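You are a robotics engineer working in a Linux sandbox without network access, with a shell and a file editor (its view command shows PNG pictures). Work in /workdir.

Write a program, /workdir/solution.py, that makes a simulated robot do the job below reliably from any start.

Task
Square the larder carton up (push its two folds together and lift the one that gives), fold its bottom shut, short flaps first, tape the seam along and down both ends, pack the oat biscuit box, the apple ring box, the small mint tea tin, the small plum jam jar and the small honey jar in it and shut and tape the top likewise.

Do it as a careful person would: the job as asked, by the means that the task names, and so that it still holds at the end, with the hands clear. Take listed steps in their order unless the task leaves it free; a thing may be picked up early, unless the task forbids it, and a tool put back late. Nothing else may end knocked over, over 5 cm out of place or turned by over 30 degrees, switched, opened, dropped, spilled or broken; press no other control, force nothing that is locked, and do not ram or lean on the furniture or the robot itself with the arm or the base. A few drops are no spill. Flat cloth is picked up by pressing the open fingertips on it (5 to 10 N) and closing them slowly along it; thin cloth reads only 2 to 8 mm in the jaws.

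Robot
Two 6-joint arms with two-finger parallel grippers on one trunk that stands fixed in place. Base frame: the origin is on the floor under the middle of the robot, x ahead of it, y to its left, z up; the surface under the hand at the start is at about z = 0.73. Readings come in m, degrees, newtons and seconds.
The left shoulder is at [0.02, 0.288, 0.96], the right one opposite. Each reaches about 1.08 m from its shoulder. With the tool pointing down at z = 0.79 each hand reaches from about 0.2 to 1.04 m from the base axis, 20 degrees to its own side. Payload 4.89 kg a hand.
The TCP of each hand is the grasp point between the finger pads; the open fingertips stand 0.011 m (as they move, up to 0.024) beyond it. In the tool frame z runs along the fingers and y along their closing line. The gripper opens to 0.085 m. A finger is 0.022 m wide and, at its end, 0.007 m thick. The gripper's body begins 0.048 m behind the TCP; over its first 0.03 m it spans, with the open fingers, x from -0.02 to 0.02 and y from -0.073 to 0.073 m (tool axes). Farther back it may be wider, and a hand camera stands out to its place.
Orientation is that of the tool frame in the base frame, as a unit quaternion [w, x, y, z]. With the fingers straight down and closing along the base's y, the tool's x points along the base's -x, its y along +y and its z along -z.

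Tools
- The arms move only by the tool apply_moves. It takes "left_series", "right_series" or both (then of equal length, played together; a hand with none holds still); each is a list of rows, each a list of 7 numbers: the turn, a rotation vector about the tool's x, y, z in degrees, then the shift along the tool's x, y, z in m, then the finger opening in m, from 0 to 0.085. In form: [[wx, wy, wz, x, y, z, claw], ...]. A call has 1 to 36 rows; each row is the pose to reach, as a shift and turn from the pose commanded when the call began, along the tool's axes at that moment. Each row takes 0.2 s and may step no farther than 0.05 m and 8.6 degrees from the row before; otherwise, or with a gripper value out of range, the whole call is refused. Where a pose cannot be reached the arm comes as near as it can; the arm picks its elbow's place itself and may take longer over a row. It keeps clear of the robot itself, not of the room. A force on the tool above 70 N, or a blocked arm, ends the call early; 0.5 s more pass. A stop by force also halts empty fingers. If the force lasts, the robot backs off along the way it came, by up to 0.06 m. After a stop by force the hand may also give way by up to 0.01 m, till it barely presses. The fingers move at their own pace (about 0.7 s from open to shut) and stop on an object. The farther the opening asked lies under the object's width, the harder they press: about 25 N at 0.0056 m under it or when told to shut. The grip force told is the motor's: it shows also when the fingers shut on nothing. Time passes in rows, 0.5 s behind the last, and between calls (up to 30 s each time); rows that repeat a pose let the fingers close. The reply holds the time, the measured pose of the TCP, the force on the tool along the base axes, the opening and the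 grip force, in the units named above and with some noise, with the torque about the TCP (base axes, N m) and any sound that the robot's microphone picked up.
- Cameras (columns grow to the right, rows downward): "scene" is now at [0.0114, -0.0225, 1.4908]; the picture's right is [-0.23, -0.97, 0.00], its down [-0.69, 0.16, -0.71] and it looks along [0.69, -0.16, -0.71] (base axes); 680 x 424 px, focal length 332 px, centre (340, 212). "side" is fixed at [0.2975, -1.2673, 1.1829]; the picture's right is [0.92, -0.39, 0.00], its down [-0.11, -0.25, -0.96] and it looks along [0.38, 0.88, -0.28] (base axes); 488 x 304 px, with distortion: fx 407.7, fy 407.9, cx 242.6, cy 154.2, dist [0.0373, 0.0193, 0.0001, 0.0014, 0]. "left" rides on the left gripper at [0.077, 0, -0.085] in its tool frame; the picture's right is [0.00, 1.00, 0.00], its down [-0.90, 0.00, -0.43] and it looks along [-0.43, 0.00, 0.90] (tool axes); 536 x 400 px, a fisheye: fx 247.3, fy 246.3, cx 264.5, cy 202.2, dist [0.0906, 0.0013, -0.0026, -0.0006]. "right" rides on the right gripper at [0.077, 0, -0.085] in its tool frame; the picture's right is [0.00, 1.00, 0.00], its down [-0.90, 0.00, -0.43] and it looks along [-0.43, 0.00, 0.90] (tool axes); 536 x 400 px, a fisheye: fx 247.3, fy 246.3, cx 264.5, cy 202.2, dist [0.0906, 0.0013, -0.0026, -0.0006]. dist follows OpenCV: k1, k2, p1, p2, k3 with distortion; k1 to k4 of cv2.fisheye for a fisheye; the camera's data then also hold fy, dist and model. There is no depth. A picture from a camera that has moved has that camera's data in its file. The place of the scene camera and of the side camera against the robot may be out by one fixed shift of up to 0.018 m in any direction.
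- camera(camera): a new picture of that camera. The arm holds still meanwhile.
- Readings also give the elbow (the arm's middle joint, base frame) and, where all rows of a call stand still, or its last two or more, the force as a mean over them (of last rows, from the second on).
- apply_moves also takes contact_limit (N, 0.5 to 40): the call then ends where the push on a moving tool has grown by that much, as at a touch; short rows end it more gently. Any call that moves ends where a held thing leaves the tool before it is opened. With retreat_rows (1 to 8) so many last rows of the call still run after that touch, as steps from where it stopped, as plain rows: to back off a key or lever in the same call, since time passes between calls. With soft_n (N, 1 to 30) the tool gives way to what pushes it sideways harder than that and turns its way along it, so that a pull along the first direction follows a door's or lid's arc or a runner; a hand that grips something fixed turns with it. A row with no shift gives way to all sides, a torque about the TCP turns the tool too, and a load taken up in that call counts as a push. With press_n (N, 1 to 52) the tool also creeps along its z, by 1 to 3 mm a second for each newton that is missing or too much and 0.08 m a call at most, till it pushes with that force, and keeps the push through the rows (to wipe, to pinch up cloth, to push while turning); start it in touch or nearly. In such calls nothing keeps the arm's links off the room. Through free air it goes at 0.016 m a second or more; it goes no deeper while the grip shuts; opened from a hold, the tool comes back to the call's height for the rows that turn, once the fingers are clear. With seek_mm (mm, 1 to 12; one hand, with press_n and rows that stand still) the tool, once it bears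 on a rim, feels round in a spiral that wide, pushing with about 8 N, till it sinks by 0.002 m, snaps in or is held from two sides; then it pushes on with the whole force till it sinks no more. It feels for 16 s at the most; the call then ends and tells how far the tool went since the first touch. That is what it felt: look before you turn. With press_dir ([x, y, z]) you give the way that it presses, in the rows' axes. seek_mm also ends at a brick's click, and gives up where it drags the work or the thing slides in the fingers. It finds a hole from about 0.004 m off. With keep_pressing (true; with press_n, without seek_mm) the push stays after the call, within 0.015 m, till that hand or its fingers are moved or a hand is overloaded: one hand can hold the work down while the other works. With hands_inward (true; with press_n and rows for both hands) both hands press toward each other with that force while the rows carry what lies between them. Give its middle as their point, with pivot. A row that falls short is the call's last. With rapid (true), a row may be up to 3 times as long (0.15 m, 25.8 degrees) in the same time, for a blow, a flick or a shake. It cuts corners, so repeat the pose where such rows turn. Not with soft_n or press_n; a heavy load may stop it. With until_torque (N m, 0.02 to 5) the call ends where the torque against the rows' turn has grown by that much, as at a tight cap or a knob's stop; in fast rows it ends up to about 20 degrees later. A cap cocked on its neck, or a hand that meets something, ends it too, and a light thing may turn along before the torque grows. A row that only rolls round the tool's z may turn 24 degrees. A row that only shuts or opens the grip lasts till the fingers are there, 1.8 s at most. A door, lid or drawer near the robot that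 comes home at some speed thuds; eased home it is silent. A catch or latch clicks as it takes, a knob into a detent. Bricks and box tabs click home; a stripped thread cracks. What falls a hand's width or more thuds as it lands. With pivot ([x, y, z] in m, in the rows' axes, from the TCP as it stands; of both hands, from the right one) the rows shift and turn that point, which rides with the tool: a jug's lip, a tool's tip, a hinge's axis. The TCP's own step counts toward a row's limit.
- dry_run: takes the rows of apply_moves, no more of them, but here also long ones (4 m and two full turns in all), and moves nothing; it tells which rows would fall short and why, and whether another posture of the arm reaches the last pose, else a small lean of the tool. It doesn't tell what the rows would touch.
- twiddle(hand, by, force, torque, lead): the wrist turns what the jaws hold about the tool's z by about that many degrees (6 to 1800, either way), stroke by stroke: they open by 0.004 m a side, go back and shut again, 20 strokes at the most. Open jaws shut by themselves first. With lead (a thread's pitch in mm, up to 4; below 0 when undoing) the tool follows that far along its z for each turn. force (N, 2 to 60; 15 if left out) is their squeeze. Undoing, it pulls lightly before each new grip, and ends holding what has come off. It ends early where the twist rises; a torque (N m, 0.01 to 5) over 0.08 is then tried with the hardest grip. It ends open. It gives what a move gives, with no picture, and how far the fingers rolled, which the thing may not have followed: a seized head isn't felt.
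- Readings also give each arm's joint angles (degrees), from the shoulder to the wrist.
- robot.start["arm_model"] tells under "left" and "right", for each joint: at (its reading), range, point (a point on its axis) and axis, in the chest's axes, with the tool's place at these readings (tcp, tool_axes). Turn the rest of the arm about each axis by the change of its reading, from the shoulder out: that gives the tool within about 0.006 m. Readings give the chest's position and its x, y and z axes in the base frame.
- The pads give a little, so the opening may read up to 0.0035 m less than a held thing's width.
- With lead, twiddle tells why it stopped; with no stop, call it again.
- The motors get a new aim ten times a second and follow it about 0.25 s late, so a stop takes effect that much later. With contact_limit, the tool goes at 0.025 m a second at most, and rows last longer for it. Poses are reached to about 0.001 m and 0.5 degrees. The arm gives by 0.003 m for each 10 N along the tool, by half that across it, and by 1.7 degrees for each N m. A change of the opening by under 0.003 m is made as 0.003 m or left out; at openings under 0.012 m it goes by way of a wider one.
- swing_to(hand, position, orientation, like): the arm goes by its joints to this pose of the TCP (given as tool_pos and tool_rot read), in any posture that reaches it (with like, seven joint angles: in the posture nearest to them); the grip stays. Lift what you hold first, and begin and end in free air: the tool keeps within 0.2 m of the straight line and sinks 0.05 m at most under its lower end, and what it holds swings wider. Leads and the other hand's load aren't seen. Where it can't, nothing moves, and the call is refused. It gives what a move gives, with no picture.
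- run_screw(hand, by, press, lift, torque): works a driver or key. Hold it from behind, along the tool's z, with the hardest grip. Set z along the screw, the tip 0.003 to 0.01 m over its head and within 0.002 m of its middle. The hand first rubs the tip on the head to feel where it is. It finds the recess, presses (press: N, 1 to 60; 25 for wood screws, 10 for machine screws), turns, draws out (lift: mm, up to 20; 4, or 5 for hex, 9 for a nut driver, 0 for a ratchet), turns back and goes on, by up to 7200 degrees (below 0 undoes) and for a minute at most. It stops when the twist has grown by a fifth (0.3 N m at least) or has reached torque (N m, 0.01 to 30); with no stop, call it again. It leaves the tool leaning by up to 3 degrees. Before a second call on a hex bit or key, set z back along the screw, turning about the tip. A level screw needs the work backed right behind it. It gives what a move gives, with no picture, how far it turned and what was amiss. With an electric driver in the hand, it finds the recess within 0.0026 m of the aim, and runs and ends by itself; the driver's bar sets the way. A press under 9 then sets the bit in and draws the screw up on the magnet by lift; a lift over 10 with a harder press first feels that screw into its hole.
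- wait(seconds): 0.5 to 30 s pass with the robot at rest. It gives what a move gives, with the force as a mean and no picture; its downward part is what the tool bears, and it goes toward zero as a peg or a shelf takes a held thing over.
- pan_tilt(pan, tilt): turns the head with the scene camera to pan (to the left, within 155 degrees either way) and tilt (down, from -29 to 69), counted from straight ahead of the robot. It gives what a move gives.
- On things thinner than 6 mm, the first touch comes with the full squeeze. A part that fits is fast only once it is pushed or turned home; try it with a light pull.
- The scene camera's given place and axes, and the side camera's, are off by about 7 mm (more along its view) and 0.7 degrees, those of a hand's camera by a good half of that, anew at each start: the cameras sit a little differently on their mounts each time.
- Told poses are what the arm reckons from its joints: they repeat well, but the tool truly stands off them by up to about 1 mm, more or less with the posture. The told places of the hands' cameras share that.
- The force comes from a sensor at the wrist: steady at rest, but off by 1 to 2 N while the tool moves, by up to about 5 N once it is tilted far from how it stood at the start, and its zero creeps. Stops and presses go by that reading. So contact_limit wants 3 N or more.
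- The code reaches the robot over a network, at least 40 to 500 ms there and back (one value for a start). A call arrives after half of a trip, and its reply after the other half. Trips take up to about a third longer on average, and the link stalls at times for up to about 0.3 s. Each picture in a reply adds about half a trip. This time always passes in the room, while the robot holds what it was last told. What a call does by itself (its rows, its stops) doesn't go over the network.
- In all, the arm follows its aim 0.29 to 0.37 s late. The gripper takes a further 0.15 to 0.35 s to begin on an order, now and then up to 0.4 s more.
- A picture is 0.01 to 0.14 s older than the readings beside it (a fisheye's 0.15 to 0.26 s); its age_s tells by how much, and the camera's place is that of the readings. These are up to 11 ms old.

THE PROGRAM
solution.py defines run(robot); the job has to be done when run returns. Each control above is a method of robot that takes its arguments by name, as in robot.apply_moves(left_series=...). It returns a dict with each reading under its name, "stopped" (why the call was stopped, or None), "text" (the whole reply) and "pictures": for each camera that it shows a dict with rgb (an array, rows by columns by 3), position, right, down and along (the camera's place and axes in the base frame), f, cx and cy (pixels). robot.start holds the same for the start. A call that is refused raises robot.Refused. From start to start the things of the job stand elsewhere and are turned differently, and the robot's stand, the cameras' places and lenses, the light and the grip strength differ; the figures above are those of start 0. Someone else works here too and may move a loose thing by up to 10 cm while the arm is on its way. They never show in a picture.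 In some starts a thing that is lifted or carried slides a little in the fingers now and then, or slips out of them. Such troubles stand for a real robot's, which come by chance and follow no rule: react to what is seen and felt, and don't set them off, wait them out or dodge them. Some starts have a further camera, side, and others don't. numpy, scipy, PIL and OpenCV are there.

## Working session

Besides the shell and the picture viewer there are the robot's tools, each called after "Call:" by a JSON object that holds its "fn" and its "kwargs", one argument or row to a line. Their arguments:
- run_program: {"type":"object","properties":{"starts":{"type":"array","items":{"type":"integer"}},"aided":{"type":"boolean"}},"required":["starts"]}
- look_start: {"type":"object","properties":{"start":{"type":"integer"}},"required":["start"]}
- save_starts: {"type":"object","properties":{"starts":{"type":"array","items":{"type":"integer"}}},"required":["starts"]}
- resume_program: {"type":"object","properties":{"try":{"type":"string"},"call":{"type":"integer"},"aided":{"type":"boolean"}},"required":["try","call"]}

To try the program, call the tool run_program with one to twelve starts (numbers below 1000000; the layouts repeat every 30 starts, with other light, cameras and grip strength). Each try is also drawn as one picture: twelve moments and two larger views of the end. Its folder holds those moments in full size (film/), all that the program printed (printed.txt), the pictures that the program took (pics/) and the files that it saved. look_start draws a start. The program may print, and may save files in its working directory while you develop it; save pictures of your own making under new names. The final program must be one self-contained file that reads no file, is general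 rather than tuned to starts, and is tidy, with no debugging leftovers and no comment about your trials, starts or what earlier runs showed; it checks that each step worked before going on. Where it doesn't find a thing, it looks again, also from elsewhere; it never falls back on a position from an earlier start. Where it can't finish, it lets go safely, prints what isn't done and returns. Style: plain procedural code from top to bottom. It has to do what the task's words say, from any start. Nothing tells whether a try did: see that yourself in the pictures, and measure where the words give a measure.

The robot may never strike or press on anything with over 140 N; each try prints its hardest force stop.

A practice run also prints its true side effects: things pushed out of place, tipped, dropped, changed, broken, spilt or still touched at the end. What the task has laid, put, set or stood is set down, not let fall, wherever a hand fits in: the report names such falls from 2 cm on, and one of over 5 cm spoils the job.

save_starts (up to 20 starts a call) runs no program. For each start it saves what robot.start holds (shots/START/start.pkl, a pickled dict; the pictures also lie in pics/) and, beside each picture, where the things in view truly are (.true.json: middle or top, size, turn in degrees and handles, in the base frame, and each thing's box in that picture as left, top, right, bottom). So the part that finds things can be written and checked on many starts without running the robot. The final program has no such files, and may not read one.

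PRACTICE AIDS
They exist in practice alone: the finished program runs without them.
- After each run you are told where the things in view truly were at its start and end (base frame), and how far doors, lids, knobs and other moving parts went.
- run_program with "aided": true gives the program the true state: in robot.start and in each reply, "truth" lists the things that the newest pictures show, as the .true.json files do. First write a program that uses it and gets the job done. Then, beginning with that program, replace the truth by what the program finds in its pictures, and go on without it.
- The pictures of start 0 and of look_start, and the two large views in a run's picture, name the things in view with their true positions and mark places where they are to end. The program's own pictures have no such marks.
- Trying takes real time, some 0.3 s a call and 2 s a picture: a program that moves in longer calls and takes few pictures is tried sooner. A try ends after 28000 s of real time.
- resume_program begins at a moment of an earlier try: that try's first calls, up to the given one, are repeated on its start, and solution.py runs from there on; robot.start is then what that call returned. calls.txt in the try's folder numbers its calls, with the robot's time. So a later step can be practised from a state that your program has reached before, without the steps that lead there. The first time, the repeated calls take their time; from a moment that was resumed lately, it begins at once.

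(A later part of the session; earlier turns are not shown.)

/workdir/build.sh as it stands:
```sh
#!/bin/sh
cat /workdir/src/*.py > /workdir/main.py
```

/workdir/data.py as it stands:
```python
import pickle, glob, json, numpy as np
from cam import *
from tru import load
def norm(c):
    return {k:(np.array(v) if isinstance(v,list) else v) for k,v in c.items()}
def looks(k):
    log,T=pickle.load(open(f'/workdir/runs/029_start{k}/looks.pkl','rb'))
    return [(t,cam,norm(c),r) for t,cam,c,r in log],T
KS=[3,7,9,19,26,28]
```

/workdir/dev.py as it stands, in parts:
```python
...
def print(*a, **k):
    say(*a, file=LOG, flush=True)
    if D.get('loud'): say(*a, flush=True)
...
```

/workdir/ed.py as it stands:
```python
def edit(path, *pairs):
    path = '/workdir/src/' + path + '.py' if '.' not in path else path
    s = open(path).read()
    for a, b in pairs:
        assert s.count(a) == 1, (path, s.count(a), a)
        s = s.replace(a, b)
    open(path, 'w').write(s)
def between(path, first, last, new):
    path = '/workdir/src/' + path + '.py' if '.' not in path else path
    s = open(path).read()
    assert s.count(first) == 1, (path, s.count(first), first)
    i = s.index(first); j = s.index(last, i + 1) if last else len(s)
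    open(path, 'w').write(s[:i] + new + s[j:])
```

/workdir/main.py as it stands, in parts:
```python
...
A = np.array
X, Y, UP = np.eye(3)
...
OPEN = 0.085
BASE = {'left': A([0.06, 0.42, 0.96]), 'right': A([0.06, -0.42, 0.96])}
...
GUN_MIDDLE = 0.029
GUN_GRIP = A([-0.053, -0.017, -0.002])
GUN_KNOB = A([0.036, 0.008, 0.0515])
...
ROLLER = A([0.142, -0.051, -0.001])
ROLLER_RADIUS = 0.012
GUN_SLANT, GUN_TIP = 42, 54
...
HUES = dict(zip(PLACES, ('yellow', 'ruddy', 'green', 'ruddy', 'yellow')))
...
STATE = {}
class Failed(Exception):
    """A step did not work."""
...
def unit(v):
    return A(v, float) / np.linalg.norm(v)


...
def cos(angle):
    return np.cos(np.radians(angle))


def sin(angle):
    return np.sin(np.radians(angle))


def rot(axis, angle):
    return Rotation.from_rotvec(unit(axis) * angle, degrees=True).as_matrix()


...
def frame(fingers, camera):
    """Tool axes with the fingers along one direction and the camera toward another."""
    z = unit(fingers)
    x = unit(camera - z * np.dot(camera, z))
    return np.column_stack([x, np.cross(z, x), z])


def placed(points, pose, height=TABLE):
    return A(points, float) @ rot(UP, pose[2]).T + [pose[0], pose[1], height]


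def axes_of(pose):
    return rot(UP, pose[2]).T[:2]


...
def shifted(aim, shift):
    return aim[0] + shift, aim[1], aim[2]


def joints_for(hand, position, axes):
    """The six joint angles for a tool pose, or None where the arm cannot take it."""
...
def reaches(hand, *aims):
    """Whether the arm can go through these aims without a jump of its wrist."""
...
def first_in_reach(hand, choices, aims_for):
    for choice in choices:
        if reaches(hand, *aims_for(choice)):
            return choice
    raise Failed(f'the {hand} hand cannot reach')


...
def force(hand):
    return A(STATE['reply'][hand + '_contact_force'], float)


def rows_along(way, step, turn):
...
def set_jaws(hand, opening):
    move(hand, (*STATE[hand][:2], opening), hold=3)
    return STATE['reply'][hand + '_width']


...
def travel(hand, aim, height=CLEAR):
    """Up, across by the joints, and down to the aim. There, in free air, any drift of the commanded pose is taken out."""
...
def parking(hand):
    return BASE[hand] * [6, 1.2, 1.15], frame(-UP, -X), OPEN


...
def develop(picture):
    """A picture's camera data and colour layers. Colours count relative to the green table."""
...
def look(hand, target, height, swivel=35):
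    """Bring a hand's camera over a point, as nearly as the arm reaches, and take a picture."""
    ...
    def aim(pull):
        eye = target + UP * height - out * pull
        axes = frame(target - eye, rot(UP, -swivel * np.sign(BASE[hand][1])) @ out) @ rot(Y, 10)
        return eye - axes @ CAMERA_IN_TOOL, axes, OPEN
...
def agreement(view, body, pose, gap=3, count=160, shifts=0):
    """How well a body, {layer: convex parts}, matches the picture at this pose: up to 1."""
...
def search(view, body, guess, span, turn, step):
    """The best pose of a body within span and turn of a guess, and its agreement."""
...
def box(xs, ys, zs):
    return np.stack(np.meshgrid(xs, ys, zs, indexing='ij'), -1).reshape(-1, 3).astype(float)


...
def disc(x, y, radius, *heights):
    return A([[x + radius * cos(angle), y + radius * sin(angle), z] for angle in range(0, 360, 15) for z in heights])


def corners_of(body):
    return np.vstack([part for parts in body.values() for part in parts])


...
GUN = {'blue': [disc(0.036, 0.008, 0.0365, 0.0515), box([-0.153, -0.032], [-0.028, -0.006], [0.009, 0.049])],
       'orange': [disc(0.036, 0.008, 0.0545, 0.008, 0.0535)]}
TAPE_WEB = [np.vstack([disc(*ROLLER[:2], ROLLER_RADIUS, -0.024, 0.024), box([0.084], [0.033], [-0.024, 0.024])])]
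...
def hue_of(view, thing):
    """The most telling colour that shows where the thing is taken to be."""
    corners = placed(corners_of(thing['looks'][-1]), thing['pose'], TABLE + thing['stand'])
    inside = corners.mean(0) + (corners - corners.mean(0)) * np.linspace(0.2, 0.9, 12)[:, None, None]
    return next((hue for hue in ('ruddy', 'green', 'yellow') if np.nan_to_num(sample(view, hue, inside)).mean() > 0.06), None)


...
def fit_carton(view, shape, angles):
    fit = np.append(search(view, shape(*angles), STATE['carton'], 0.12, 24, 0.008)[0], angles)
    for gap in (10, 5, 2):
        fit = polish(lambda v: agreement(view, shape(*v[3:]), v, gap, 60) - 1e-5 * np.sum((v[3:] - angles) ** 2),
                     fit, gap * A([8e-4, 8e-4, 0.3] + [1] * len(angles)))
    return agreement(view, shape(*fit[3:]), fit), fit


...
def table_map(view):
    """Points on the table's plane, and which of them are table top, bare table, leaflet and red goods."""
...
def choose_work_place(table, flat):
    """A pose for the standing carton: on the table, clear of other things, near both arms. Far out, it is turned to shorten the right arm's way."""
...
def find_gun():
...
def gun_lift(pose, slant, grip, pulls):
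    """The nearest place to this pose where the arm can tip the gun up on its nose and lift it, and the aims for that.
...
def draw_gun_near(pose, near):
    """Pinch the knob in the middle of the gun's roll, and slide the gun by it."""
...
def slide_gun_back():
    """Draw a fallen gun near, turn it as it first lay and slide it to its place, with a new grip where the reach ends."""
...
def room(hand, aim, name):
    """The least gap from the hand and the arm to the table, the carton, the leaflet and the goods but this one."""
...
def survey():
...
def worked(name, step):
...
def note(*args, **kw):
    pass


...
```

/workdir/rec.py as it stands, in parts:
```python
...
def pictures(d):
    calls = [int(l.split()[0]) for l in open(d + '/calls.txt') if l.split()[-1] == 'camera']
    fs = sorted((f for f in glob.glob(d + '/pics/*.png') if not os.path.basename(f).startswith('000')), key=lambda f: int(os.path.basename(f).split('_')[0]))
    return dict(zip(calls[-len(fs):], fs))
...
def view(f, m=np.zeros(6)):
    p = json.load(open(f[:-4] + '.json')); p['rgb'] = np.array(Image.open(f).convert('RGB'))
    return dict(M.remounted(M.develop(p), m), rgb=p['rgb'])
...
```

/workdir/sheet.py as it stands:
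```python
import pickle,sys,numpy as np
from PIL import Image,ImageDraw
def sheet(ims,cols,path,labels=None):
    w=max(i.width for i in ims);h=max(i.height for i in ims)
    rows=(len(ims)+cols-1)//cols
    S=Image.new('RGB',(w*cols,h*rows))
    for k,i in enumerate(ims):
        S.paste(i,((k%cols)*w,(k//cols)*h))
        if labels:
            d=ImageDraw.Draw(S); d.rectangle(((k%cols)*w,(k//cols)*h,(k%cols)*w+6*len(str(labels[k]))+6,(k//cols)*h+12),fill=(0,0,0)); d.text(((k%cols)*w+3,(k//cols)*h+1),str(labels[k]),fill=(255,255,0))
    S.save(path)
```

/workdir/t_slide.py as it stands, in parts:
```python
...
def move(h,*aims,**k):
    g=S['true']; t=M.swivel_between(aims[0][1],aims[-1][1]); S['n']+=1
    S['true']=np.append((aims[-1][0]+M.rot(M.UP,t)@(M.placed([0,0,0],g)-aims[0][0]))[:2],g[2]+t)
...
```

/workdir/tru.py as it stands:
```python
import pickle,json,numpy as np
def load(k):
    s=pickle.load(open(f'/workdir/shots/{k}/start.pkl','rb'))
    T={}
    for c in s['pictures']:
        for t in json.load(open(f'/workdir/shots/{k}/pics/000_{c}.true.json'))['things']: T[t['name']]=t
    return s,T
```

```bash
cd /workdir && cat > t_flap.py <<'E'
import rec, main as M, numpy as np, sys, json, pickle
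from main import *
states = (0, 0, 0, 0, 0), (0, 66, 66, 0, 0), (0, 80, 80, 40, 0), (0, 86, 86, 46, 46)
for s in (147,149):
    d=f'runs/076_start{s}'
    P=rec.pictures(d); S=rec.survey(d); m=S['mount']['right']; print(d,S['work'])
    T={int(l.split()[0]):float(l.split()[1]) for l in open(d+'/calls.txt') if l[0].isdigit()}
    for k in P:
        if 55<k<135 and 'right' in P[k]:
            v=rec.view(P[k],m); STATE['carton']=S['work']
            sc,fit=max((fit_carton(v,partial(standing_carton,'bottom'),a) for a in states),key=lambda f:f[0])
            if sc>0.55: print('  ',k,T[k],round(sc,2),fit[:2].round(4),fit[2:].round(1))
E
python t_flap.py
```

```text
runs/076_start147 [  0.79  -0.24 -45.  ]
   68 206.2 0.72 [ 0.7832 -0.2358] [-45.1   8.6  -3.2   2.3   3.2  -3.1]
   70 209.6 0.7 [ 0.7826 -0.2354] [-45.6   8.1  -3.6   3.5   3.3  -2. ]
   81 270.5 0.77 [ 0.7738 -0.2273] [-45.4   3.3  74.7  65.6   3.5  -3.6]
   103 349.8 0.64 [ 0.7725 -0.2227] [-46.6   3.7  86.1  87.1  49.1  -1.8]
   114 403.6 0.9 [ 0.7709 -0.2215] [-47.1   2.3  89.5  95.4  44.5  47.6]
   116 417.7 0.81 [ 0.7709 -0.2218] [-47.    2.4  92.7  92.2  44.6  47.7]
   124 453.2 0.56 [ 0.7696 -0.2199] [-47.    1.3  89.4  88.2  57.2  60. ]
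   134 494.4 0.68 [ 0.7731 -0.2221] [-47.    0.5  84.6  88.2  52.2  47.8]
runs/076_start149 [  0.79  -0.27 -45.  ]
   57 169.9 0.77 [ 0.793  -0.2753] [-44.5   8.6  -1.8  -0.1   1.2  -2.2]
   68 232.2 0.83 [ 0.7806 -0.2701] [-44.7   0.9  75.4  67.7  -2.1   1.5]
   89 310.3 0.9 [ 0.7876 -0.2619] [-44.9   1.4  84.8  90.8  48.4  -1.7]
   101 364.9 0.95 [ 0.7877 -0.2619] [-44.6   1.5  87.8  92.1  47.6  48.2]
   103 377.2 0.95 [ 0.7875 -0.2619] [-44.8   1.6  88.   94.2  47.2  47.7]
   109 404.8 0.65 [ 0.7891 -0.2648] [-44.4   0.3  89.2  79.9  56.3  57.2]
   134 506.9 0.91 [ 0.7761 -0.2544] [-46.3   1.   89.   79.3  55.4  54.3]
```

```bash
cd /workdir && cat > t140.py <<'E'
import rec, main as M, numpy as np, sys, json, pickle
from main import *
from PIL import Image
from sheet import sheet
d='runs/076_start140'
P=rec.pictures(d); S=rec.survey(d); m=S['mount']['right']; print(S['work'],S['gun'])
T={int(l.split()[0]):(float(l.split()[1]),l.split()[-1]) for l in open(d+'/calls.txt') if l[0].isdigit()}
print([k for k in T if T[k][1] not in('camera','apply_moves')])
ims=[];lab=[]
for k in P:
    if 105<k<235:
        v=rec.view(P[k],m if 'right' in P[k] else np.zeros(6))
        ims.append(Image.fromarray(v['rgb']).resize((268,200))); lab.append(f'{k} {T[k][0]:.0f}')
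        if 'right' in P[k]:
            p,s=search(v,GUN,S['gun'],0.2,180,0.008)
            if s>0.6: print(k,p.round(3),round(s,2))
sheet(ims,6,'/tmp/v.png',lab)
E
python t140.py
```

```text
[  0.79  -0.28 -45.  ] [  0.84355551  -0.62927269 -22.48496931]
[203]
108 [  0.838  -0.631 -24.861] 0.78
110 [  0.843  -0.633 -23.18 ] 0.94
122 [  0.915  -0.669 137.454] 0.89
125 [  0.915  -0.667 137.938] 0.95
134 [  0.827  -0.629 -14.064] 0.79
140 [  0.826  -0.629 -14.163] 0.79
142 [  0.831  -0.628 -14.936] 0.95
194 [  0.983  -0.675 137.271] 0.96
205 [  0.83   -0.625 -15.108] 0.89
208 [  0.829  -0.626 -15.156] 0.97
210 [  0.83   -0.627 -15.097] 0.93
219 [  0.826  -0.625 -17.04 ] 0.8
220 [  0.826  -0.626 -15.838] 0.82
222 [  0.826  -0.626 -15.506] 0.82
234 [  0.826  -0.625 -15.77 ] 0.82
```

View /tmp/v.png

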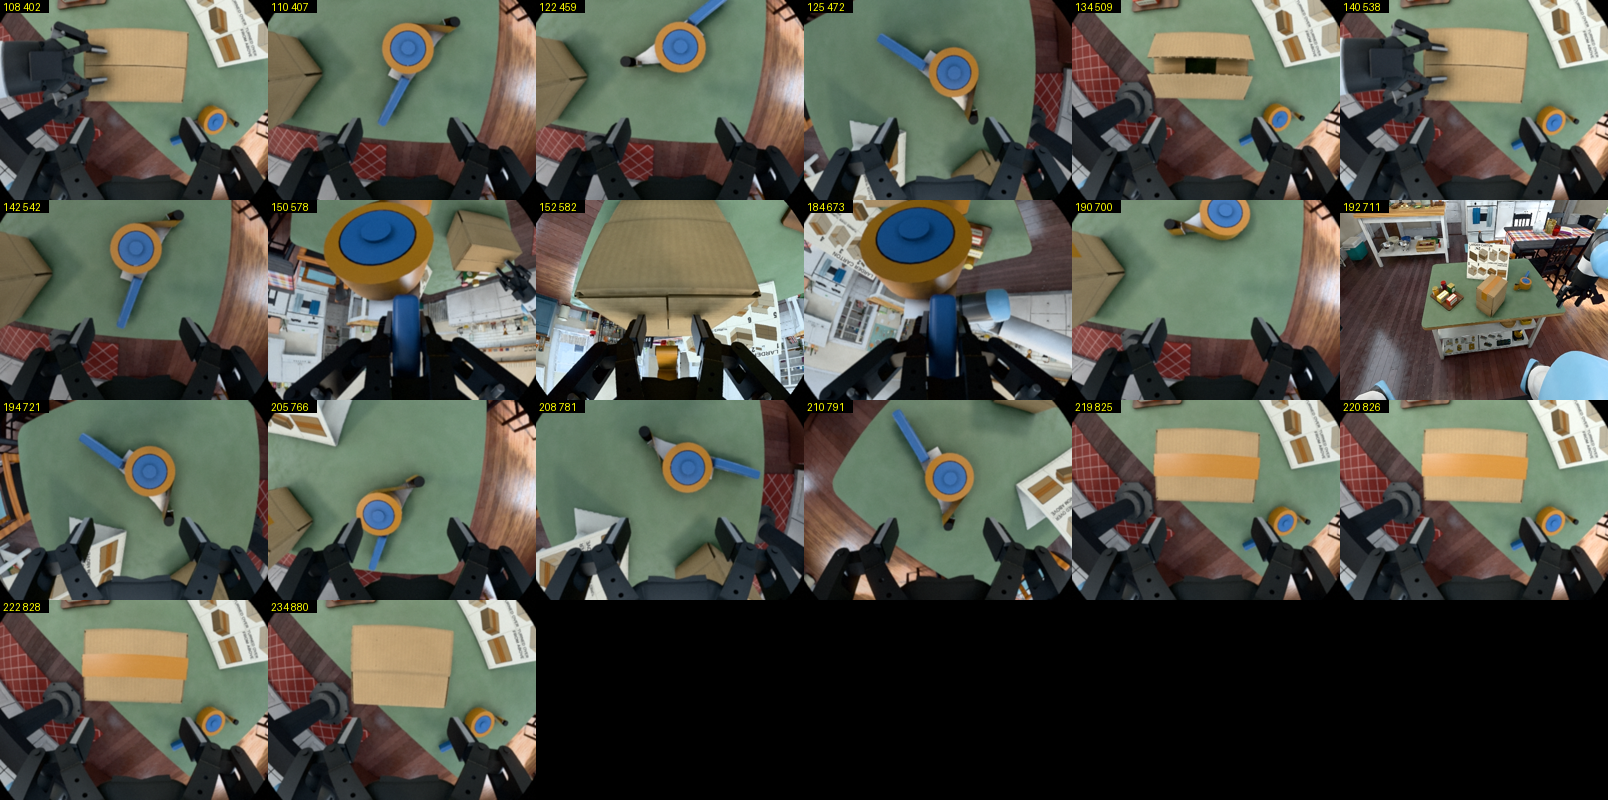

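```bash
cd /workdir && cat t_slide.py; sed -n 194,206p runs/076_start140/calls.txt | tr '\n' ';'
```

```text
"""Reach of the slide for fallen guns."""
import numpy as np, main as M, pickle, collections
from tru import load
from data import norm
C=pickle.load(open('coarse.pkl','rb')); A=np.array; S=M.STATE; rng=np.random.default_rng(0)
M.grip_gun=lambda *a:None; M.release_gun=lambda:None
def move(h,*aims,**k):
    g=S['true']; t=M.swivel_between(aims[0][1],aims[-1][1]); S['n']+=1
    S['true']=np.append((aims[-1][0]+M.rot(M.UP,t)@(M.placed([0,0,0],g)-aims[0][0]))[:2],g[2]+t)
M.move=move; M.find_gun=lambda:S['true']
M.travel=lambda *a:None; M.set_jaws=lambda *a:0.026
def nudge(h,sh,**k):
    if sh[2]==0: S['true']=S['true']+sh; S['n']+=10
M.nudge=nudge
res=collections.Counter()
for k in range(30):
    s,T=load(k); t=M.table_map(M.develop(norm(s['pictures']['scene']))); w=M.choose_work_place(t,C[k][0])
    for i in range(20):
        g=C[k][1]; f=g+rng.normal(0,1,3)*[0.07,0.07,30 if i%2 else 120]+[0.03,0,0]
        S.clear(); S.update({'carton':w,'gun place':g,'true':f,'n':0}); r=np.hypot(*(M.placed(M.GUN_GRIP,f)-M.BASE['right'])[:2])
        try: M.slide_gun_back(); res[round(r*20)/20,S['n']]+=1; assert np.linalg.norm(S['true'][:2]-g[:2])<0.04 and M.cos(S['true'][2]-g[2])>M.cos(17)
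        except M.Failed as e: res[round(r*20)/20,-1-S['n']]+=1
for r in sorted({r for r,_ in res}): print(r,{n:v for (q,n),v in sorted(res.items()) if q==r})
194 720.6 s camera;195 728.8 s apply_moves;196 733.5 s apply_moves;197 735.7 s apply_moves;198 743.6 s apply_moves;199 751.4 s apply_moves;200 753.5 s apply_moves;201 754.6 s apply_moves;202 755.6 s apply_moves;203 758.8 s swing_to;204 765.7 s apply_moves;205 765.7 s camera;206 777.4 s apply_moves;
```

```bash
cd /workdir && cat > t140b.py <<'E'
import numpy as np, main as M
from main import *
np.set_printoptions(suppress=True)
S=STATE
def play(way,step=0.04,turn=8,**k):
    rows=rows_along(way,step,turn); S.update(rows[-1])
    q=[joints_for('right',*r['right'][:2]) for r in rows]
    print(len(rows),[None if x is None else x.round(0).tolist() for x in (q[0],q[-1])], 'none' if any(x is None for x in q) else (np.min(q,0).round(0),np.max(q,0).round(0)), S['right'][0].round(3))
M.play=play; M.read_aim=lambda h:S[h]; M.find_gun=lambda:A([0.983,-0.675,137.3])
S.update({'carton':A([0.79,-0.28,-45]),'gun place':A([0.843,-0.633,-23.2]),'right':parking('right'),'reply':{'right_width':0.021,'right_contact_force':[0,0,0]}})
slide_gun_back()
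print('look'); M.snap=lambda h:None
look('right',A([0.79,-0.28,0.91]),0.26)
E
python t140b.py
```

```text
24 [[-41.0, -30.0, 117.0, 88.0, 90.0, -41.0], [-19.0, 70.0, 43.0, 152.0, 105.0, -162.0]] (array([ -41.,  -30.,   40.,   88.,   90., -162.]), array([-19.,  70., 117., 152., 105., -41.])) [ 1.014 -0.681  0.836]
18 [[-19.0, 71.0, 42.0, 152.0, 105.0, -162.0], [-21.0, 87.0, 19.0, 145.0, 105.0, -163.0]] (array([ -21.,   71.,   19.,  145.,  105., -163.]), array([ -19.,   87.,   42.,  152.,  105., -162.])) [ 1.049 -0.713  0.764]
1 [[-21.0, 87.0, 19.0, 145.0, 105.0, -163.0], [-21.0, 87.0, 19.0, 145.0, 105.0, -163.0]] (array([ -21.,   87.,   19.,  145.,  105., -163.]), array([ -21.,   87.,   19.,  145.,  105., -163.])) [ 1.049 -0.713  0.764]
69 [[-21.0, 87.0, 19.0, 145.0, 105.0, -163.0], [-25.0, 77.0, 19.0, 55.0, 97.0, -7.0]] (array([ -25.,   61.,   18.,   55.,   97., -164.]), array([-18.,  87.,  75., 176., 132.,  -7.])) [ 0.758 -0.627  0.764]
1 [[-25.0, 77.0, 19.0, 55.0, 97.0, -7.0], [-25.0, 77.0, 19.0, 55.0, 97.0, -7.0]] (array([-25.,  77.,  19.,  55.,  97.,  -7.]), array([-25.,  77.,  19.,  55.,  97.,  -7.])) [ 0.758 -0.627  0.764]
4 [None, None] none [ 0.796 -0.638  0.829]
look
26 [None, [-6.0, 22.0, 76.0, 104.0, 82.0, 129.0]] none [ 0.747 -0.324  1.073]
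```

```bash
cd /workdir && cat ed.py && cat > t_rim2.py <<'E'
import rec, main as M, numpy as np, sys, json, cv2, time
from main import *
def on_rim(p): return (A(p) - [0.036,0.008,GUN_MIDDLE]) @ (rot(Y,-21) @ rot(X,-90)).T + 0.0545*UP
O=[on_rim(GUN['orange'][0]), on_rim(TAPE_WEB[0]+GUN_MIDDLE*UP)]
B={'both':{'orange':O,'blue':[on_rim(GUN['blue'][1])]},'orange':{'orange':O},'flat':GUN}
for d in ('runs/071_start130','runs/071_start137','runs/076_start145'):
    P=rec.pictures(d); S=rec.survey(d)
    ks=[k for k in P if 'scene' in P[k]]
    for k in ks[-12:-8]+[13]:
        v=rec.view(P[k]); v['eye']=v['eye']+S['scene shift']
        out=[]
        for n,b in B.items():
            pose,score=max((search(v,b,[0.87,y,0],0.33,180,0.012) for y in (-0.6,-0.1)),key=lambda f:f[1])
            out.append(f'{n} {pose[0]:.2f} {pose[1]:.2f} {pose[2]:.0f} s={score:.2f}')
        print(d[-3:],k,' | '.join(out))
E
time python t_rim2.py
```

```text
def edit(path, *pairs):
    path = '/workdir/src/' + path + '.py' if '.' not in path else path
    s = open(path).read()
    for a, b in pairs:
        assert s.count(a) == 1, (path, s.count(a), a)
        s = s.replace(a, b)
    open(path, 'w').write(s)
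def between(path, first, last, new):
    path = '/workdir/src/' + path + '.py' if '.' not in path else path
    s = open(path).read()
    assert s.count(first) == 1, (path, s.count(first), first)
    i = s.index(first); j = s.index(last, i + 1) if last else len(s)
    open(path, 'w').write(s[:i] + new + s[j:])
130 112 both 1.09 -0.59 157 s=0.50 | orange 1.09 -0.59 157 s=1.00 | flat 0.81 0.14 64 s=0.48
130 114 both 1.11 -0.60 160 s=0.50 | orange 1.10 -0.60 154 s=0.99 | flat 0.82 0.14 70 s=0.48
130 116 both 1.09 -0.59 159 s=0.50 | orange 1.09 -0.59 157 s=1.00 | flat 0.81 0.14 67 s=0.49
130 118 both 1.10 -0.60 158 s=0.50 | orange 1.10 -0.60 157 s=1.00 | flat 0.82 0.14 67 s=0.48
130 13 both 0.84 -0.61 15 s=0.65 | orange 0.81 -0.89 129 s=0.90 | flat 0.83 -0.63 -4 s=0.88
137 380 both 1.07 -0.47 151 s=0.40 | orange 0.81 -0.11 164 s=0.62 | flat 1.21 -0.51 73 s=0.51
137 382 both 1.13 -0.49 130 s=0.42 | orange 0.81 -0.11 166 s=0.71 | flat 1.20 -0.50 74 s=0.50
137 384 both 1.12 -0.53 138 s=0.47 | orange 0.87 -0.88 -33 s=0.63 | flat 1.21 -0.52 74 s=0.51
137 386 both 1.12 -0.52 138 s=0.41 | orange 0.81 -0.11 160 s=0.67 | flat 1.19 -0.50 37 s=0.50
137 13 both 0.89 -0.56 19 s=0.66 | orange 0.75 0.16 163 s=0.79 | flat 0.88 -0.59 -0 s=0.86
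145 356 both 0.86 -0.56 144 s=0.62 | orange 0.86 -0.56 150 s=1.00 | flat 0.94 -0.91 -56 s=0.34
145 358 both 0.85 -0.57 145 s=0.60 | orange 0.85 -0.57 145 s=1.00 | flat 0.90 -0.93 -29 s=0.33
145 360 both 0.86 -0.56 144 s=0.60 | orange 0.86 -0.56 150 s=1.00 | flat 0.91 -0.61 141 s=0.33
145 362 both 0.86 -0.56 145 s=0.59 | orange 0.86 -0.56 151 s=1.00 | flat 0.94 -0.90 -86 s=0.33
145 13 both 0.74 -0.60 21 s=0.63 | orange 0.79 -0.90 -48 s=0.76 | flat 0.73 -0.63 -1 s=0.91
real	2m52.425s
user	2m59.115s
sys	0m6.803s
```

```bash
cd /workdir && diff -rq src src_076
python - <<'E'
from ed import edit, between
# --- sight: washed-out colour, gun on its rim
edit('b_sight',
("""TAPE_WEB = [np.vstack([disc(*ROLLER[:2], ROLLER_RADIUS, -0.024, 0.024), box([0.084], [0.033], [-0.024, 0.024])])]
""", """TAPE_WEB = [np.vstack([disc(*ROLLER[:2], ROLLER_RADIUS, -0.024, 0.024), box([0.084], [0.033], [-0.024, 0.024])])]
GUN_ON_RIM = {'blue': [on_rim(GUN['blue'][1] - GUN_MIDDLE * UP)], 'orange': [on_rim(GUN['orange'][0] - GUN_MIDDLE * UP), on_rim(TAPE_WEB[0])]}
"""),
("""FLAT_CARTON = {'card'""", '''def on_rim(points):
    """Where points of the gun are when it stands on the rim of its roll and the end of its handle."""
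    return (points - GUN_KNOB * [1, 1, 0]) @ (rot(Y, -21) @ rot(X, -90)).T + 0.0545 * UP


FLAT_CARTON = {'card\''''),
("""    coloured = hue_of(view, thing) == HUES[thing['name']]
    return dict(thing, coloured=coloured, score=score * (coloured or 'goods' not in looks), vague='goods' in looks and 'box' in thing['name'])
""", """    hue = hue_of(view, thing)
    coloured = hue == HUES[thing['name']]
    known = coloured or 'goods' not in looks or hue is None and score > 0.85
    return dict(thing, score=score, coloured=coloured, known=known, vague='goods' in looks and 'box' in thing['name'])
"""),
('''    """The thing where these looks fit best: with its pose, the height of what it stands on, and the agreement."""''',
'''    """The thing where these looks fit best: with its pose, the height of what it stands on, and the agreement.

    By its outline alone it is known if its colour shows or, where glare hides all colour, if the fit is close.
    """'''),
("if thing['score'] > least and not taken and", "if thing['known'] and thing['score'] > least and not taken and"))
edit('c_find',
("def find_on_table(name, body, yaw, turn):", "def find_on_table(name, body, yaw, turn, ahead=0.8, least=0.55):"),
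("[0.8, y, yaw]", "[ahead, y, yaw]"),
("""        if score > 0.55:
            return pose
    raise Failed(f'the {name} is not""", """        if score > least:
            return pose
    raise Failed(f'the {name} is not"""))
# --- the gun
between('e_tape', 'def find_gun():', 'def gun_lift(', '''def find_gun(body=GUN):
    guess = STATE['gun']
    for swivel in (20, -80, 150, 35):
        view = look('right', placed([0, 0, corners_of(body)[:, 2].max()], guess), 0.266, swivel)
        pose, score = search(view, body, guess, 0.12, 180, 0.006)
        note('gun', pose, score, view=view, body=body)
        if score > 0.55 and np.linalg.norm(pose[:2] - guess[:2]) < 0.05:
            STATE['gun'] = pose
            return pose
        guess = pose if score > 0.55 else find_on_table('tape gun', body, 0, 180, 0.86, 0.55 if body is GUN else 0.35)
    raise Failed('the tape gun is not to be seen')


''')
between('e_tape', 'def grip_gun(', 'def draw_gun_near(', '''def backed(aim):
    return shifted(aim, 0.02 * UP - 0.065 * aim[1][:, 2])


def grip_gun(point, axes, width=0.021):
    grasp = point, axes, width + 0.029
    travel('right', backed(grasp), 0.95)
    if move('right', shifted(grasp, -0.04 * grasp[1][:, 2]), grasp, step=0.005, hold=2, touch=10):
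        raise Failed('the fingers met something on the way to the tape gun')
    found = set_jaws('right', 0)
    note('gun grip', found, force('right'))
    if abs(found - width) > 0.006:
        set_jaws('right', grasp[2])
        raise Failed('the tape gun is not in the jaws')
    STATE['put down'] = {'right': partial(release_gun, grasp[2])}


def release_gun(opening=0.05):
    STATE['put down'] = {}
    set_jaws('right', opening)
    move('right', backed(STATE['right']), step=0.02)


def lay_gun_flat(near):
    """Pinch the raised nose of a gun that stands on its rim, draw it near and tip it over, knob up."""
    pose = find_gun(GUN_ON_RIM)
    nose, edge = on_rim(ROLLER), -0.025 * Y
    goal = A([*near - placed(-0.08 * Y, [0, 0, pose[2]])[:2], pose[2]])

    def way(pitch):
        tool = frame(-cos(pitch) * X - sin(pitch) * UP, UP)
        stations = [(passed, np.eye(3)) for passed in np.linspace(pose, goal, 12)] + [(goal, rot(X, tilt)) for tilt in range(5, 61, 5)]
        return [(placed(edge + tilt @ (nose - edge), passed), rot(UP, passed[2]) @ tilt @ tool, 0.0) for passed, tilt in stations]
    aims = way(first_in_reach('right', (45, 35, 25, 55, 65), lambda pitch: [*way(pitch), backed(way(pitch)[-1])]))
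    grip_gun(*aims[0][:2], 0.053)
    move('right', *aims, step=0.008, turn=3, hold=2)
    release_gun(OPEN)
    STATE['gun'] = np.append(near, pose[2])


''')
edit('e_tape',
("""    for _ in range(4):
        pose = find_gun()
""", """    for _ in range(5):
        try:
            pose = find_gun()
        except Failed:
            lay_gun_flat(near)
            continue
"""),
("if reaches('right', *aims)), None)", "if reaches('right', backed(aims[0]), *aims, backed(aims[-1]))), None)"),
("        STATE['put down'] = {'right': release_gun}\n", ""))
# --- clearances
edit('d_carton',
("frame(cos(40) * ex - sin(40) * UP, -UP)", "frame(cos(50) * ex - sin(50) * UP, -UP)"),
("tilt = np.interp(angle, [35, 85], [10, 42])", "tilt = np.interp(angle, [35, 85], [10, 39])"))
edit('f_pack',
("return np.min(np.min(gaps, axis=0) - 0.04 * (np.arange(len(points)) >= len(own)))",
 "return np.min(np.min(gaps, axis=0) - np.append(np.zeros(len(own)), [0.056, 0.04, 0.04, 0.04] * 8))"))
edit('g_run', ("        for _ in range(4):\n            if worked(name, step):", "        for _ in range(6):\n            if worked(name, step):"))
E
./build.sh && sed -i 's/M.find_gun=lambda:S/M.find_gun=lambda *a:S/' t_slide.py && python t_slide.py && cat exp_from.py && cat wrapper.py
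```

```text
0.5 {1: 4}
0.55 {1: 6}
0.6 {1: 22}
0.65 {1: 45}
0.7 {1: 81}
0.75 {1: 126}
0.8 {1: 114}
0.85 {1: 82}
0.9 {1: 45, 2: 4, 11: 5}
0.95 {1: 9, 2: 9, 11: 8, 12: 1}
1.0 {-1: 1, 1: 7, 2: 5, 11: 12, 12: 1}
1.05 {1: 2, 11: 4, 12: 2}
1.1 {-1: 1, 11: 1, 12: 1}
1.15 {-1: 2}
"""Go on from a moment of a try of the final program."""
import sys
sys.path.insert(0, '/workdir')
import dev, rec, main as M
from main import *
RUN, STEP, UNTIL = '071_start151', 'tape the bottom', 'tip the carton over'
EXTRA = {'gun place': A([0.904, -0.5487, -3.1]), 'gun': A([0.904, -0.5487, -3.1]), 'carton': A([0.835, -0.21, -46.])}

def run(robot):
    S = rec.survey('/workdir/runs/' + RUN)
    dev.start(robot)
    STATE.update({**S, **EXTRA})
    dev.D['k'] = [name for name, _ in M.STEPS].index(STEP)
    M.back_off()
    dev.steps(UNTIL)
import sys
sys.path.insert(0, '/workdir')
import dev
from main import *

def run(robot):
    dev.start(robot)
    dev.steps()
```

```bash
cd /workdir && cat > t_rimreach.py <<'E'
import numpy as np, fake as F, collections
M=F.M; S=M.STATE; A=np.array; rng=np.random.default_rng(1)
steps=M.STEPS
M.grip_gun0=M.grip_gun
def case(k,dist,aside,yaw):
    def prep():
        S['carton']=S['work']; ex,ey=M.axes_of(S['work'])
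        S['gun place']=S['gun']; pose=np.append((M.placed([dist,aside,0],S['work']))[:2],yaw)
        M.find_gun=lambda *a:pose
        place = M.gun_lift(S['gun place'], M.GUN_SLANT, M.GUN_GRIP, (0.01, 0.02, 0.03))[0]
        out = place[:2] - M.BASE['right'][:2]
        near = place[:2] - max(0, np.linalg.norm(out) - 0.85) * M.unit(out)
        print('   case',pose.round(2),'r=%.2f'%np.linalg.norm(M.placed(M.on_rim(M.ROLLER),pose)[:2]-M.BASE['right'][:2]),end=' ')
        M.lay_gun_flat(near)
    M.STEPS=[steps[0],('tape rim',prep)]
    F.job(k,tol=0.012)
for k in range(0,30):
    case(k,rng.uniform(0.3,0.46),rng.normal(-0.03,0.04),rng.uniform(125,175))
E
python t_rimreach.py 2>&1 | sed 's/work \[.*\] t=[0-9]* cpu=[0-9]* 0//; s/  */ /g'; sed -n 341,356p runs/076_start145/calls.txt | tr '\n' ';'; echo;  sed -n 97,111p runs/071_start130/calls.txt | tr '\n' ';'; echo; sed -n 365,379p runs/071_start137/calls.txt | tr '\n' ';'
```

```text
 case [ 1. -0.54 132.21] r=0.89 --- 0 
 case [ 1.14 -0.53 146.17] r=1.02 --- 1 
 !! tape rim: the right hand cannot reach @lay_gun_flat:1015
 case [ 1.08 -0.49 152.48] r=0.95 --- 2 
 !! tape rim: the right hand cannot reach @lay_gun_flat:1015
 case [ 1.03 -0.41 151.91] r=0.90 --- 3 
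 !! tape rim: the right hand cannot reach @lay_gun_flat:1015
 case [ 0.86 -0.47 140.16] r=0.74 --- 4 
 !! tape rim: the right hand cannot reach @lay_gun_flat:1015
 case [ 1.02 -0.56 145.16] r=0.91 --- 5 
 !! tape rim: the right hand cannot reach @lay_gun_flat:1015
 case [ 0.95 -0.43 162.52] r=0.81 --- 6 
 !! tape rim: the right hand cannot reach @lay_gun_flat:1015
 case [ 1.11 -0.58 174.04] r=0.99 --- 7 
 case [ 1.02 -0.63 152.06] r=0.90 --- 8 
 !! tape rim: the right hand cannot reach @lay_gun_flat:1015
 case [ 0.95 -0.45 173.5 ] r=0.81 --- 9 
 !! tape rim: the right hand cannot reach @lay_gun_flat:1015
 case [ 1.08 -0.5 156.17] r=0.95 --- 10 
 !! tape rim: the right hand cannot reach @lay_gun_flat:1015
 case [ 1.08 -0.51 170.86] r=0.94 --- 11 
 !! tape rim: the right hand cannot reach @lay_gun_flat:1015
 case [ 0.92 -0.6 147.97] r=0.81 --- 12 
 !! tape rim: the right hand cannot reach @lay_gun_flat:1015
 case [ 0.96 -0.43 167.63] r=0.83 --- 13 
 !! tape rim: the right hand cannot reach @lay_gun_flat:1015
 case [ 1.03 -0.61 166.99] r=0.91 --- 14 
 !! tape rim: the right hand cannot reach @lay_gun_flat:1015
 case [ 1.03 -0.54 162.65] r=0.90 --- 15 
 !! tape rim: the right hand cannot reach @lay_gun_flat:1015
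 case [ 0.97 -0.45 159.16] r=0.84 --- 16 
 !! tape rim: the right hand cannot reach @lay_gun_flat:1015
 case [ 1.09 -0.59 165.12] r=0.97 --- 17 
 !! tape rim: the right hand cannot reach @lay_gun_flat:1015
 case [ 0.99 -0.5 167.76] r=0.85 --- 18 
 !! tape rim: the right hand cannot reach @lay_gun_flat:1015
 case [ 1.03 -0.6 148.6 ] r=0.91 --- 19 
 !! tape rim: the right hand cannot reach @lay_gun_flat:1015
 case [ 1.02 -0.54 157.29] r=0.90 --- 20 
 !! tape rim: the right hand cannot reach @lay_gun_flat:1015
 case [ 1.07 -0.52 139.09] r=0.96 --- 21 
 tape rim right knuckle carton -21 release_gun:1002
 tape rim right w3 carton -6 lay_gun_flat:1017
 tape rim right joint carton -11 release_gun:1002
 case [ 1.06 -0.49 165.25] r=0.92 --- 22 
 !! tape rim: the right hand cannot reach @lay_gun_flat:1015
 case [ 1.09 -0.48 149.11] r=0.96 --- 23 
 tape rim right w3 carton 9 lay_gun_flat:1017
 tape rim right knuckle carton -6 release_gun:1002
 case [ 1.05 -0.66 154.48] r=0.94 --- 24 
 !! tape rim: the right hand cannot reach @lay_gun_flat:1015
 case [ 0.9 -0.47 170.95] r=0.76 --- 25 
 !! tape rim: the right hand cannot reach @lay_gun_flat:1015
 case [ 1.14 -0.65 158.02] r=1.03 --- 26 
 !! tape rim: the right hand cannot reach @lay_gun_flat:1015
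 case [ 1. -0.47 135.58] r=0.89 --- 27 
 tape rim right w3 carton 5 lay_gun_flat:1017
 tape rim right knuckle carton 2 release_gun:1002
 case [ 1.04 -0.55 166.27] r=0.91 --- 28 
 !! tape rim: the right hand cannot reach @lay_gun_flat:1015
 case [ 1. -0.43 140.84] r=0.88 --- 29 
341 1330.2 s camera;342 1335.6 s apply_moves;343 1340.5 s apply_moves;344 1342.7 s apply_moves;345 1348.5 s apply_moves;346 1355.5 s apply_moves;347 1358.3 s apply_moves;348 1358.4 s camera;349 1361.5 s apply_moves;350 1363.2 s apply_moves;351 1370.2 s apply_moves;352 1374.3 s apply_moves;353 1381.3 s apply_moves;354 1381.5 s camera;355 1391.5 s apply_moves;356 1391.7 s camera;
97 358.3 s camera;98 364.2 s apply_moves;99 368.9 s apply_moves;100 371.2 s apply_moves;101 377.8 s apply_moves;102 384.5 s apply_moves;103 387.8 s apply_moves;104 388.0 s camera;105 391.2 s apply_moves;106 392.7 s apply_moves;107 400.1 s apply_moves;108 404.8 s apply_moves;109 411.6 s apply_moves;110 411.7 s camera;111 421.7 s apply_moves;
365 1409.5 s camera;366 1416.2 s apply_moves;367 1421.1 s apply_moves;368 1423.4 s apply_moves;369 1429.4 s apply_moves;370 1436.5 s apply_moves;371 1439.5 s apply_moves;372 1439.7 s camera;373 1443.5 s apply_moves;374 1445.2 s apply_moves;375 1452.6 s apply_moves;376 1457.7 s apply_moves;377 1464.7 s apply_moves;378 1465.0 s camera;379 1474.5 s apply_moves;
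```

```bash
cd /workdir && python - <<'E'
from ed import edit, between
between('e_tape', 'def lay_gun_flat(', 'def draw_gun_near(', '''def lay_gun_flat(near):
    """Pinch the raised nose of a gun that stands on its rim, draw it near and tip it over, knob up."""
    pose = find_gun(GUN_ON_RIM) % [np.inf, np.inf, 360]
    nose, edge = on_rim(ROLLER), -0.025 * Y
    ranked = []
    for pitch, camera, yaw in product(range(25, 140, 10), (Y, -Y), (pose[2], 160, 180, 200)):
        fingers = -cos(pitch) * X - sin(pitch) * UP
        goal = placed(0.1 * Y, [*near, yaw], yaw)
        stations = [(passed, np.eye(3)) for passed in np.linspace(pose, goal, 12)] + [(goal, rot(X, tilt)) for tilt in range(10, 56, 5)]
        aims = [(placed(edge + tilt @ (nose - edge), passed), rot(UP, passed[2]) @ tilt @ frame(fingers, np.cross(fingers, camera)), 0.0)
                for passed, tilt in stations]
        whole = [backed(aims[0]), *aims, backed(aims[-1])]
        if reaches('right', *whole):
            gap = min(room('right', (*aim[:2], OPEN), None) for aim in whole)
            ranked.append((min(gap, 0.02) - 1e-4 * abs(yaw - pose[2]), gap, aims))
    _, gap, aims = max(ranked, key=lambda way: way[0], default=(0, 0, None))
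    if gap < 0.003:
        raise Failed('the tape gun stands out of reach')
    grip_gun(*aims[0][:2], 0.053)
    move('right', *aims, step=0.008, turn=3, hold=2)
    release_gun(OPEN)
    STATE['gun'] = np.append(near, 180)


''')
edit('e_tape', ("find_gun(GUN_ON_RIM) % [np.inf, np.inf, 360]\n", "find_gun(GUN_ON_RIM)\n    pose[2] %= 360\n"),
 ("    grip_gun(*aims[0][:2], 0.053)\n", "    note('rim', pose, gap, aims[0][1][:, 2], aims[-1][0])\n    grip_gun(*aims[0][:2], 0.053)\n"))
E
./build.sh; sed -i "s/S\['gun place'\]=S\['gun'\];/S['gun place']=S['gun']; M.note=lambda *a,**k: a[0]=='rim' and print(round(a[2],3),a[3].round(2),end='');/" t_rimreach.py; python t_rimreach.py 2>&1 | sed 's/work \[.*\] t=[0-9]* cpu=[0-9]* 0//; s/  */ /g'
```

```text
 case [ 1. -0.54 132.21] r=0.89 --- 0 
 !! tape rim: the tape gun stands out of reach @
 case [ 1.14 -0.53 146.17] r=1.02 0.033 [ 0.59 -0.39 -0.71]--- 1 
 case [ 1.08 -0.49 152.48] r=0.95 0.036 [ 0.63 -0.33 -0.71]--- 2 
 case [ 1.03 -0.41 151.91] r=0.90 0.027 [ 0.23 -0.12 -0.97]--- 3 
 case [ 0.86 -0.47 140.16] r=0.74 0.034 [ 0.07 -0.06 -1. ]--- 4 
 case [ 1.02 -0.56 145.16] r=0.91 0.023 [ 0.47 -0.33 -0.82]--- 5 
 case [ 0.95 -0.43 162.52] r=0.81 0.032 [ 0.78 -0.25 -0.57]--- 6 
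 case [ 1.11 -0.58 174.04] r=0.99 0.029 [ 0.81 -0.09 -0.57]--- 7 
 case [ 1.02 -0.63 152.06] r=0.90 0.034 [ 0.72 -0.38 -0.57]--- 8 
 case [ 0.95 -0.45 173.5 ] r=0.81 0.03 [ 0.81 -0.09 -0.57]--- 9 
 case [ 1.08 -0.5 156.17] r=0.95 --- 10 
 !! tape rim: the tape gun stands out of reach @
 case [ 1.08 -0.51 170.86] r=0.94 0.029 [ 0.81 -0.13 -0.57]--- 11 
 case [ 0.92 -0.6 147.97] r=0.81 0.027 [ 0.22 -0.14 -0.97]--- 12 
 case [ 0.96 -0.43 167.63] r=0.83 0.024 [ 0.8 -0.18 -0.57]--- 13 
 case [ 1.03 -0.61 166.99] r=0.91 0.029 [ 0.8 -0.18 -0.57]--- 14 
 case [ 1.03 -0.54 162.65] r=0.90 0.032 [ 0.78 -0.24 -0.57]--- 15 
 case [ 0.97 -0.45 159.16] r=0.84 0.031 [ 0.24 -0.09 -0.97]--- 16 
 case [ 1.09 -0.59 165.12] r=0.97 0.032 [ 0.79 -0.21 -0.57]--- 17 
 case [ 0.99 -0.5 167.76] r=0.85 0.022 [ 0.8 -0.17 -0.57]--- 18 
 case [ 1.03 -0.6 148.6 ] r=0.91 0.043 [ 0.6 -0.37 -0.71]--- 19 
 case [ 1.02 -0.54 157.29] r=0.90 0.029 [ 0.39 -0.16 -0.91]--- 20 
 case [ 1.07 -0.52 139.09] r=0.96 0.027 [ 0.53 -0.46 -0.71]--- 21 
 case [ 1.06 -0.49 165.25] r=0.92 0.03 [ 0.79 -0.21 -0.57]--- 22 
 case [ 1.09 -0.48 149.11] r=0.96 0.028 [ 0.61 -0.36 -0.71]--- 23 
 case [ 1.05 -0.66 154.48] r=0.94 0.032 [ 0.74 -0.35 -0.57]--- 24 
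 case [ 0.9 -0.47 170.95] r=0.76 0.033 [ 0.26 -0.04 -0.97]--- 25 
 case [ 1.14 -0.65 158.02] r=1.03 0.031 [ 0.76 -0.31 -0.57]--- 26 
 case [ 1. -0.47 135.58] r=0.89 0.019 [ 0.06 -0.06 -1. ]--- 27 
 case [ 1.04 -0.55 166.27] r=0.91 --- 28 
 !! tape rim: the tape gun stands out of reach @
 case [ 1. -0.43 140.84] r=0.88 0.032 [ 0.07 -0.06 -1. ]--- 29 
```

```bash
cd /workdir && cat > t_rr2.py <<'E'
import numpy as np, main as M, pickle, collections
from main import *
from tru import load
from data import norm
np.set_printoptions(suppress=True,linewidth=200)
C=pickle.load(open('coarse.pkl','rb'))
for k,pose in ((0,[1,-0.54,132.2]),(10,[1.08,-0.5,156]),(28,[1.04,-0.55,166])):
    s,T=load(k); t=table_map(develop(norm(s['pictures']['scene']))); w=choose_work_place(t,C[k][0]); pose=A(pose)
    STATE.update(carton=w,table=t,goods={})
    place=gun_lift(C[k][1],GUN_SLANT,GUN_GRIP,(0.01,0.02,0.03))[0]; out=place[:2]-BASE['right'][:2]; near=place[:2]-max(0,np.linalg.norm(out)-0.85)*unit(out)
    print(k,w,near.round(2)); nose,edge=on_rim(ROLLER),-0.025*Y; n=0
    for pitch, camera, yaw in product(range(25, 140, 10), (Y, -Y), (pose[2], 160, 180, 200)):
        fingers = -cos(pitch) * X - sin(pitch) * UP
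        goal = placed(0.1 * Y, [*near, yaw], yaw)
        stations = [(passed, np.eye(3)) for passed in np.linspace(pose, goal, 12)] + [(goal, rot(X, tilt)) for tilt in range(10, 56, 5)]
        aims = [(placed(edge + tilt @ (nose - edge), passed), rot(UP, passed[2]) @ tilt @ frame(fingers, np.cross(fingers, camera)), 0.0) for passed, tilt in stations]
        whole = [backed(aims[0]), *aims, backed(aims[-1])]
        if reaches('right',*whole) and n<5: n+=1; print('  ',pitch,camera[1],yaw,(A([room('right',(*a[:2],OPEN),None) for a in whole])*1000).round().astype(int)[[0,1,2,4,8,12,16,20,22,23]])
E
python t_rr2.py
```

```text
0 [  0.73  -0.27 -45.  ] [ 0.74 -0.71]
   25 1.0 132.2 [ -7 -40 -40  -5  89  89  83  43  11  31]
   25 1.0 160 [ -7 -40 -40  25  89  89  83  37   5  41]
   25 1.0 180 [ -7 -40 -40  41  89  89  83  38   5  41]
   25 1.0 200 [ -7 -40 -40  56  89  89  83  47  10  50]
   35 1.0 132.2 [  0  -5  -6  17 111 111 103  68  26  12]
10 [  0.77  -0.27 -45.  ] [ 0.8  -0.63]
   25 1.0 156.0 [ -9 -40 -20  28  89  89  83  38   6  42]
   25 1.0 160 [ -9 -40 -19  31  89  89  83  38   6  42]
   25 1.0 180 [ -9 -40 -12  51  89  89  83  37   5  41]
   25 1.0 200 [ -9 -40  -7  68  89  89  83  41   7  44]
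   35 1.0 156.0 [  9 -14  -3  39 107 111 103  69  33  67]
28 [  0.73  -0.25 -45.  ] [ 0.91 -0.45]
   25 1.0 166.0 [ 72  43  49  64  67  43   0 -40 -40 -40]
   25 1.0 160 [ 72  43  47  58  53  27 -13 -40 -40 -40]
   25 1.0 180 [ 72  43  54  77  87  82  11  -8 -26   0]
   25 1.0 200 [72 43 61 89 89 89 55 15  0 12]
   35 1.0 166.0 [ 73  47  53  69  72  44   0 -40 -40 -36]
```

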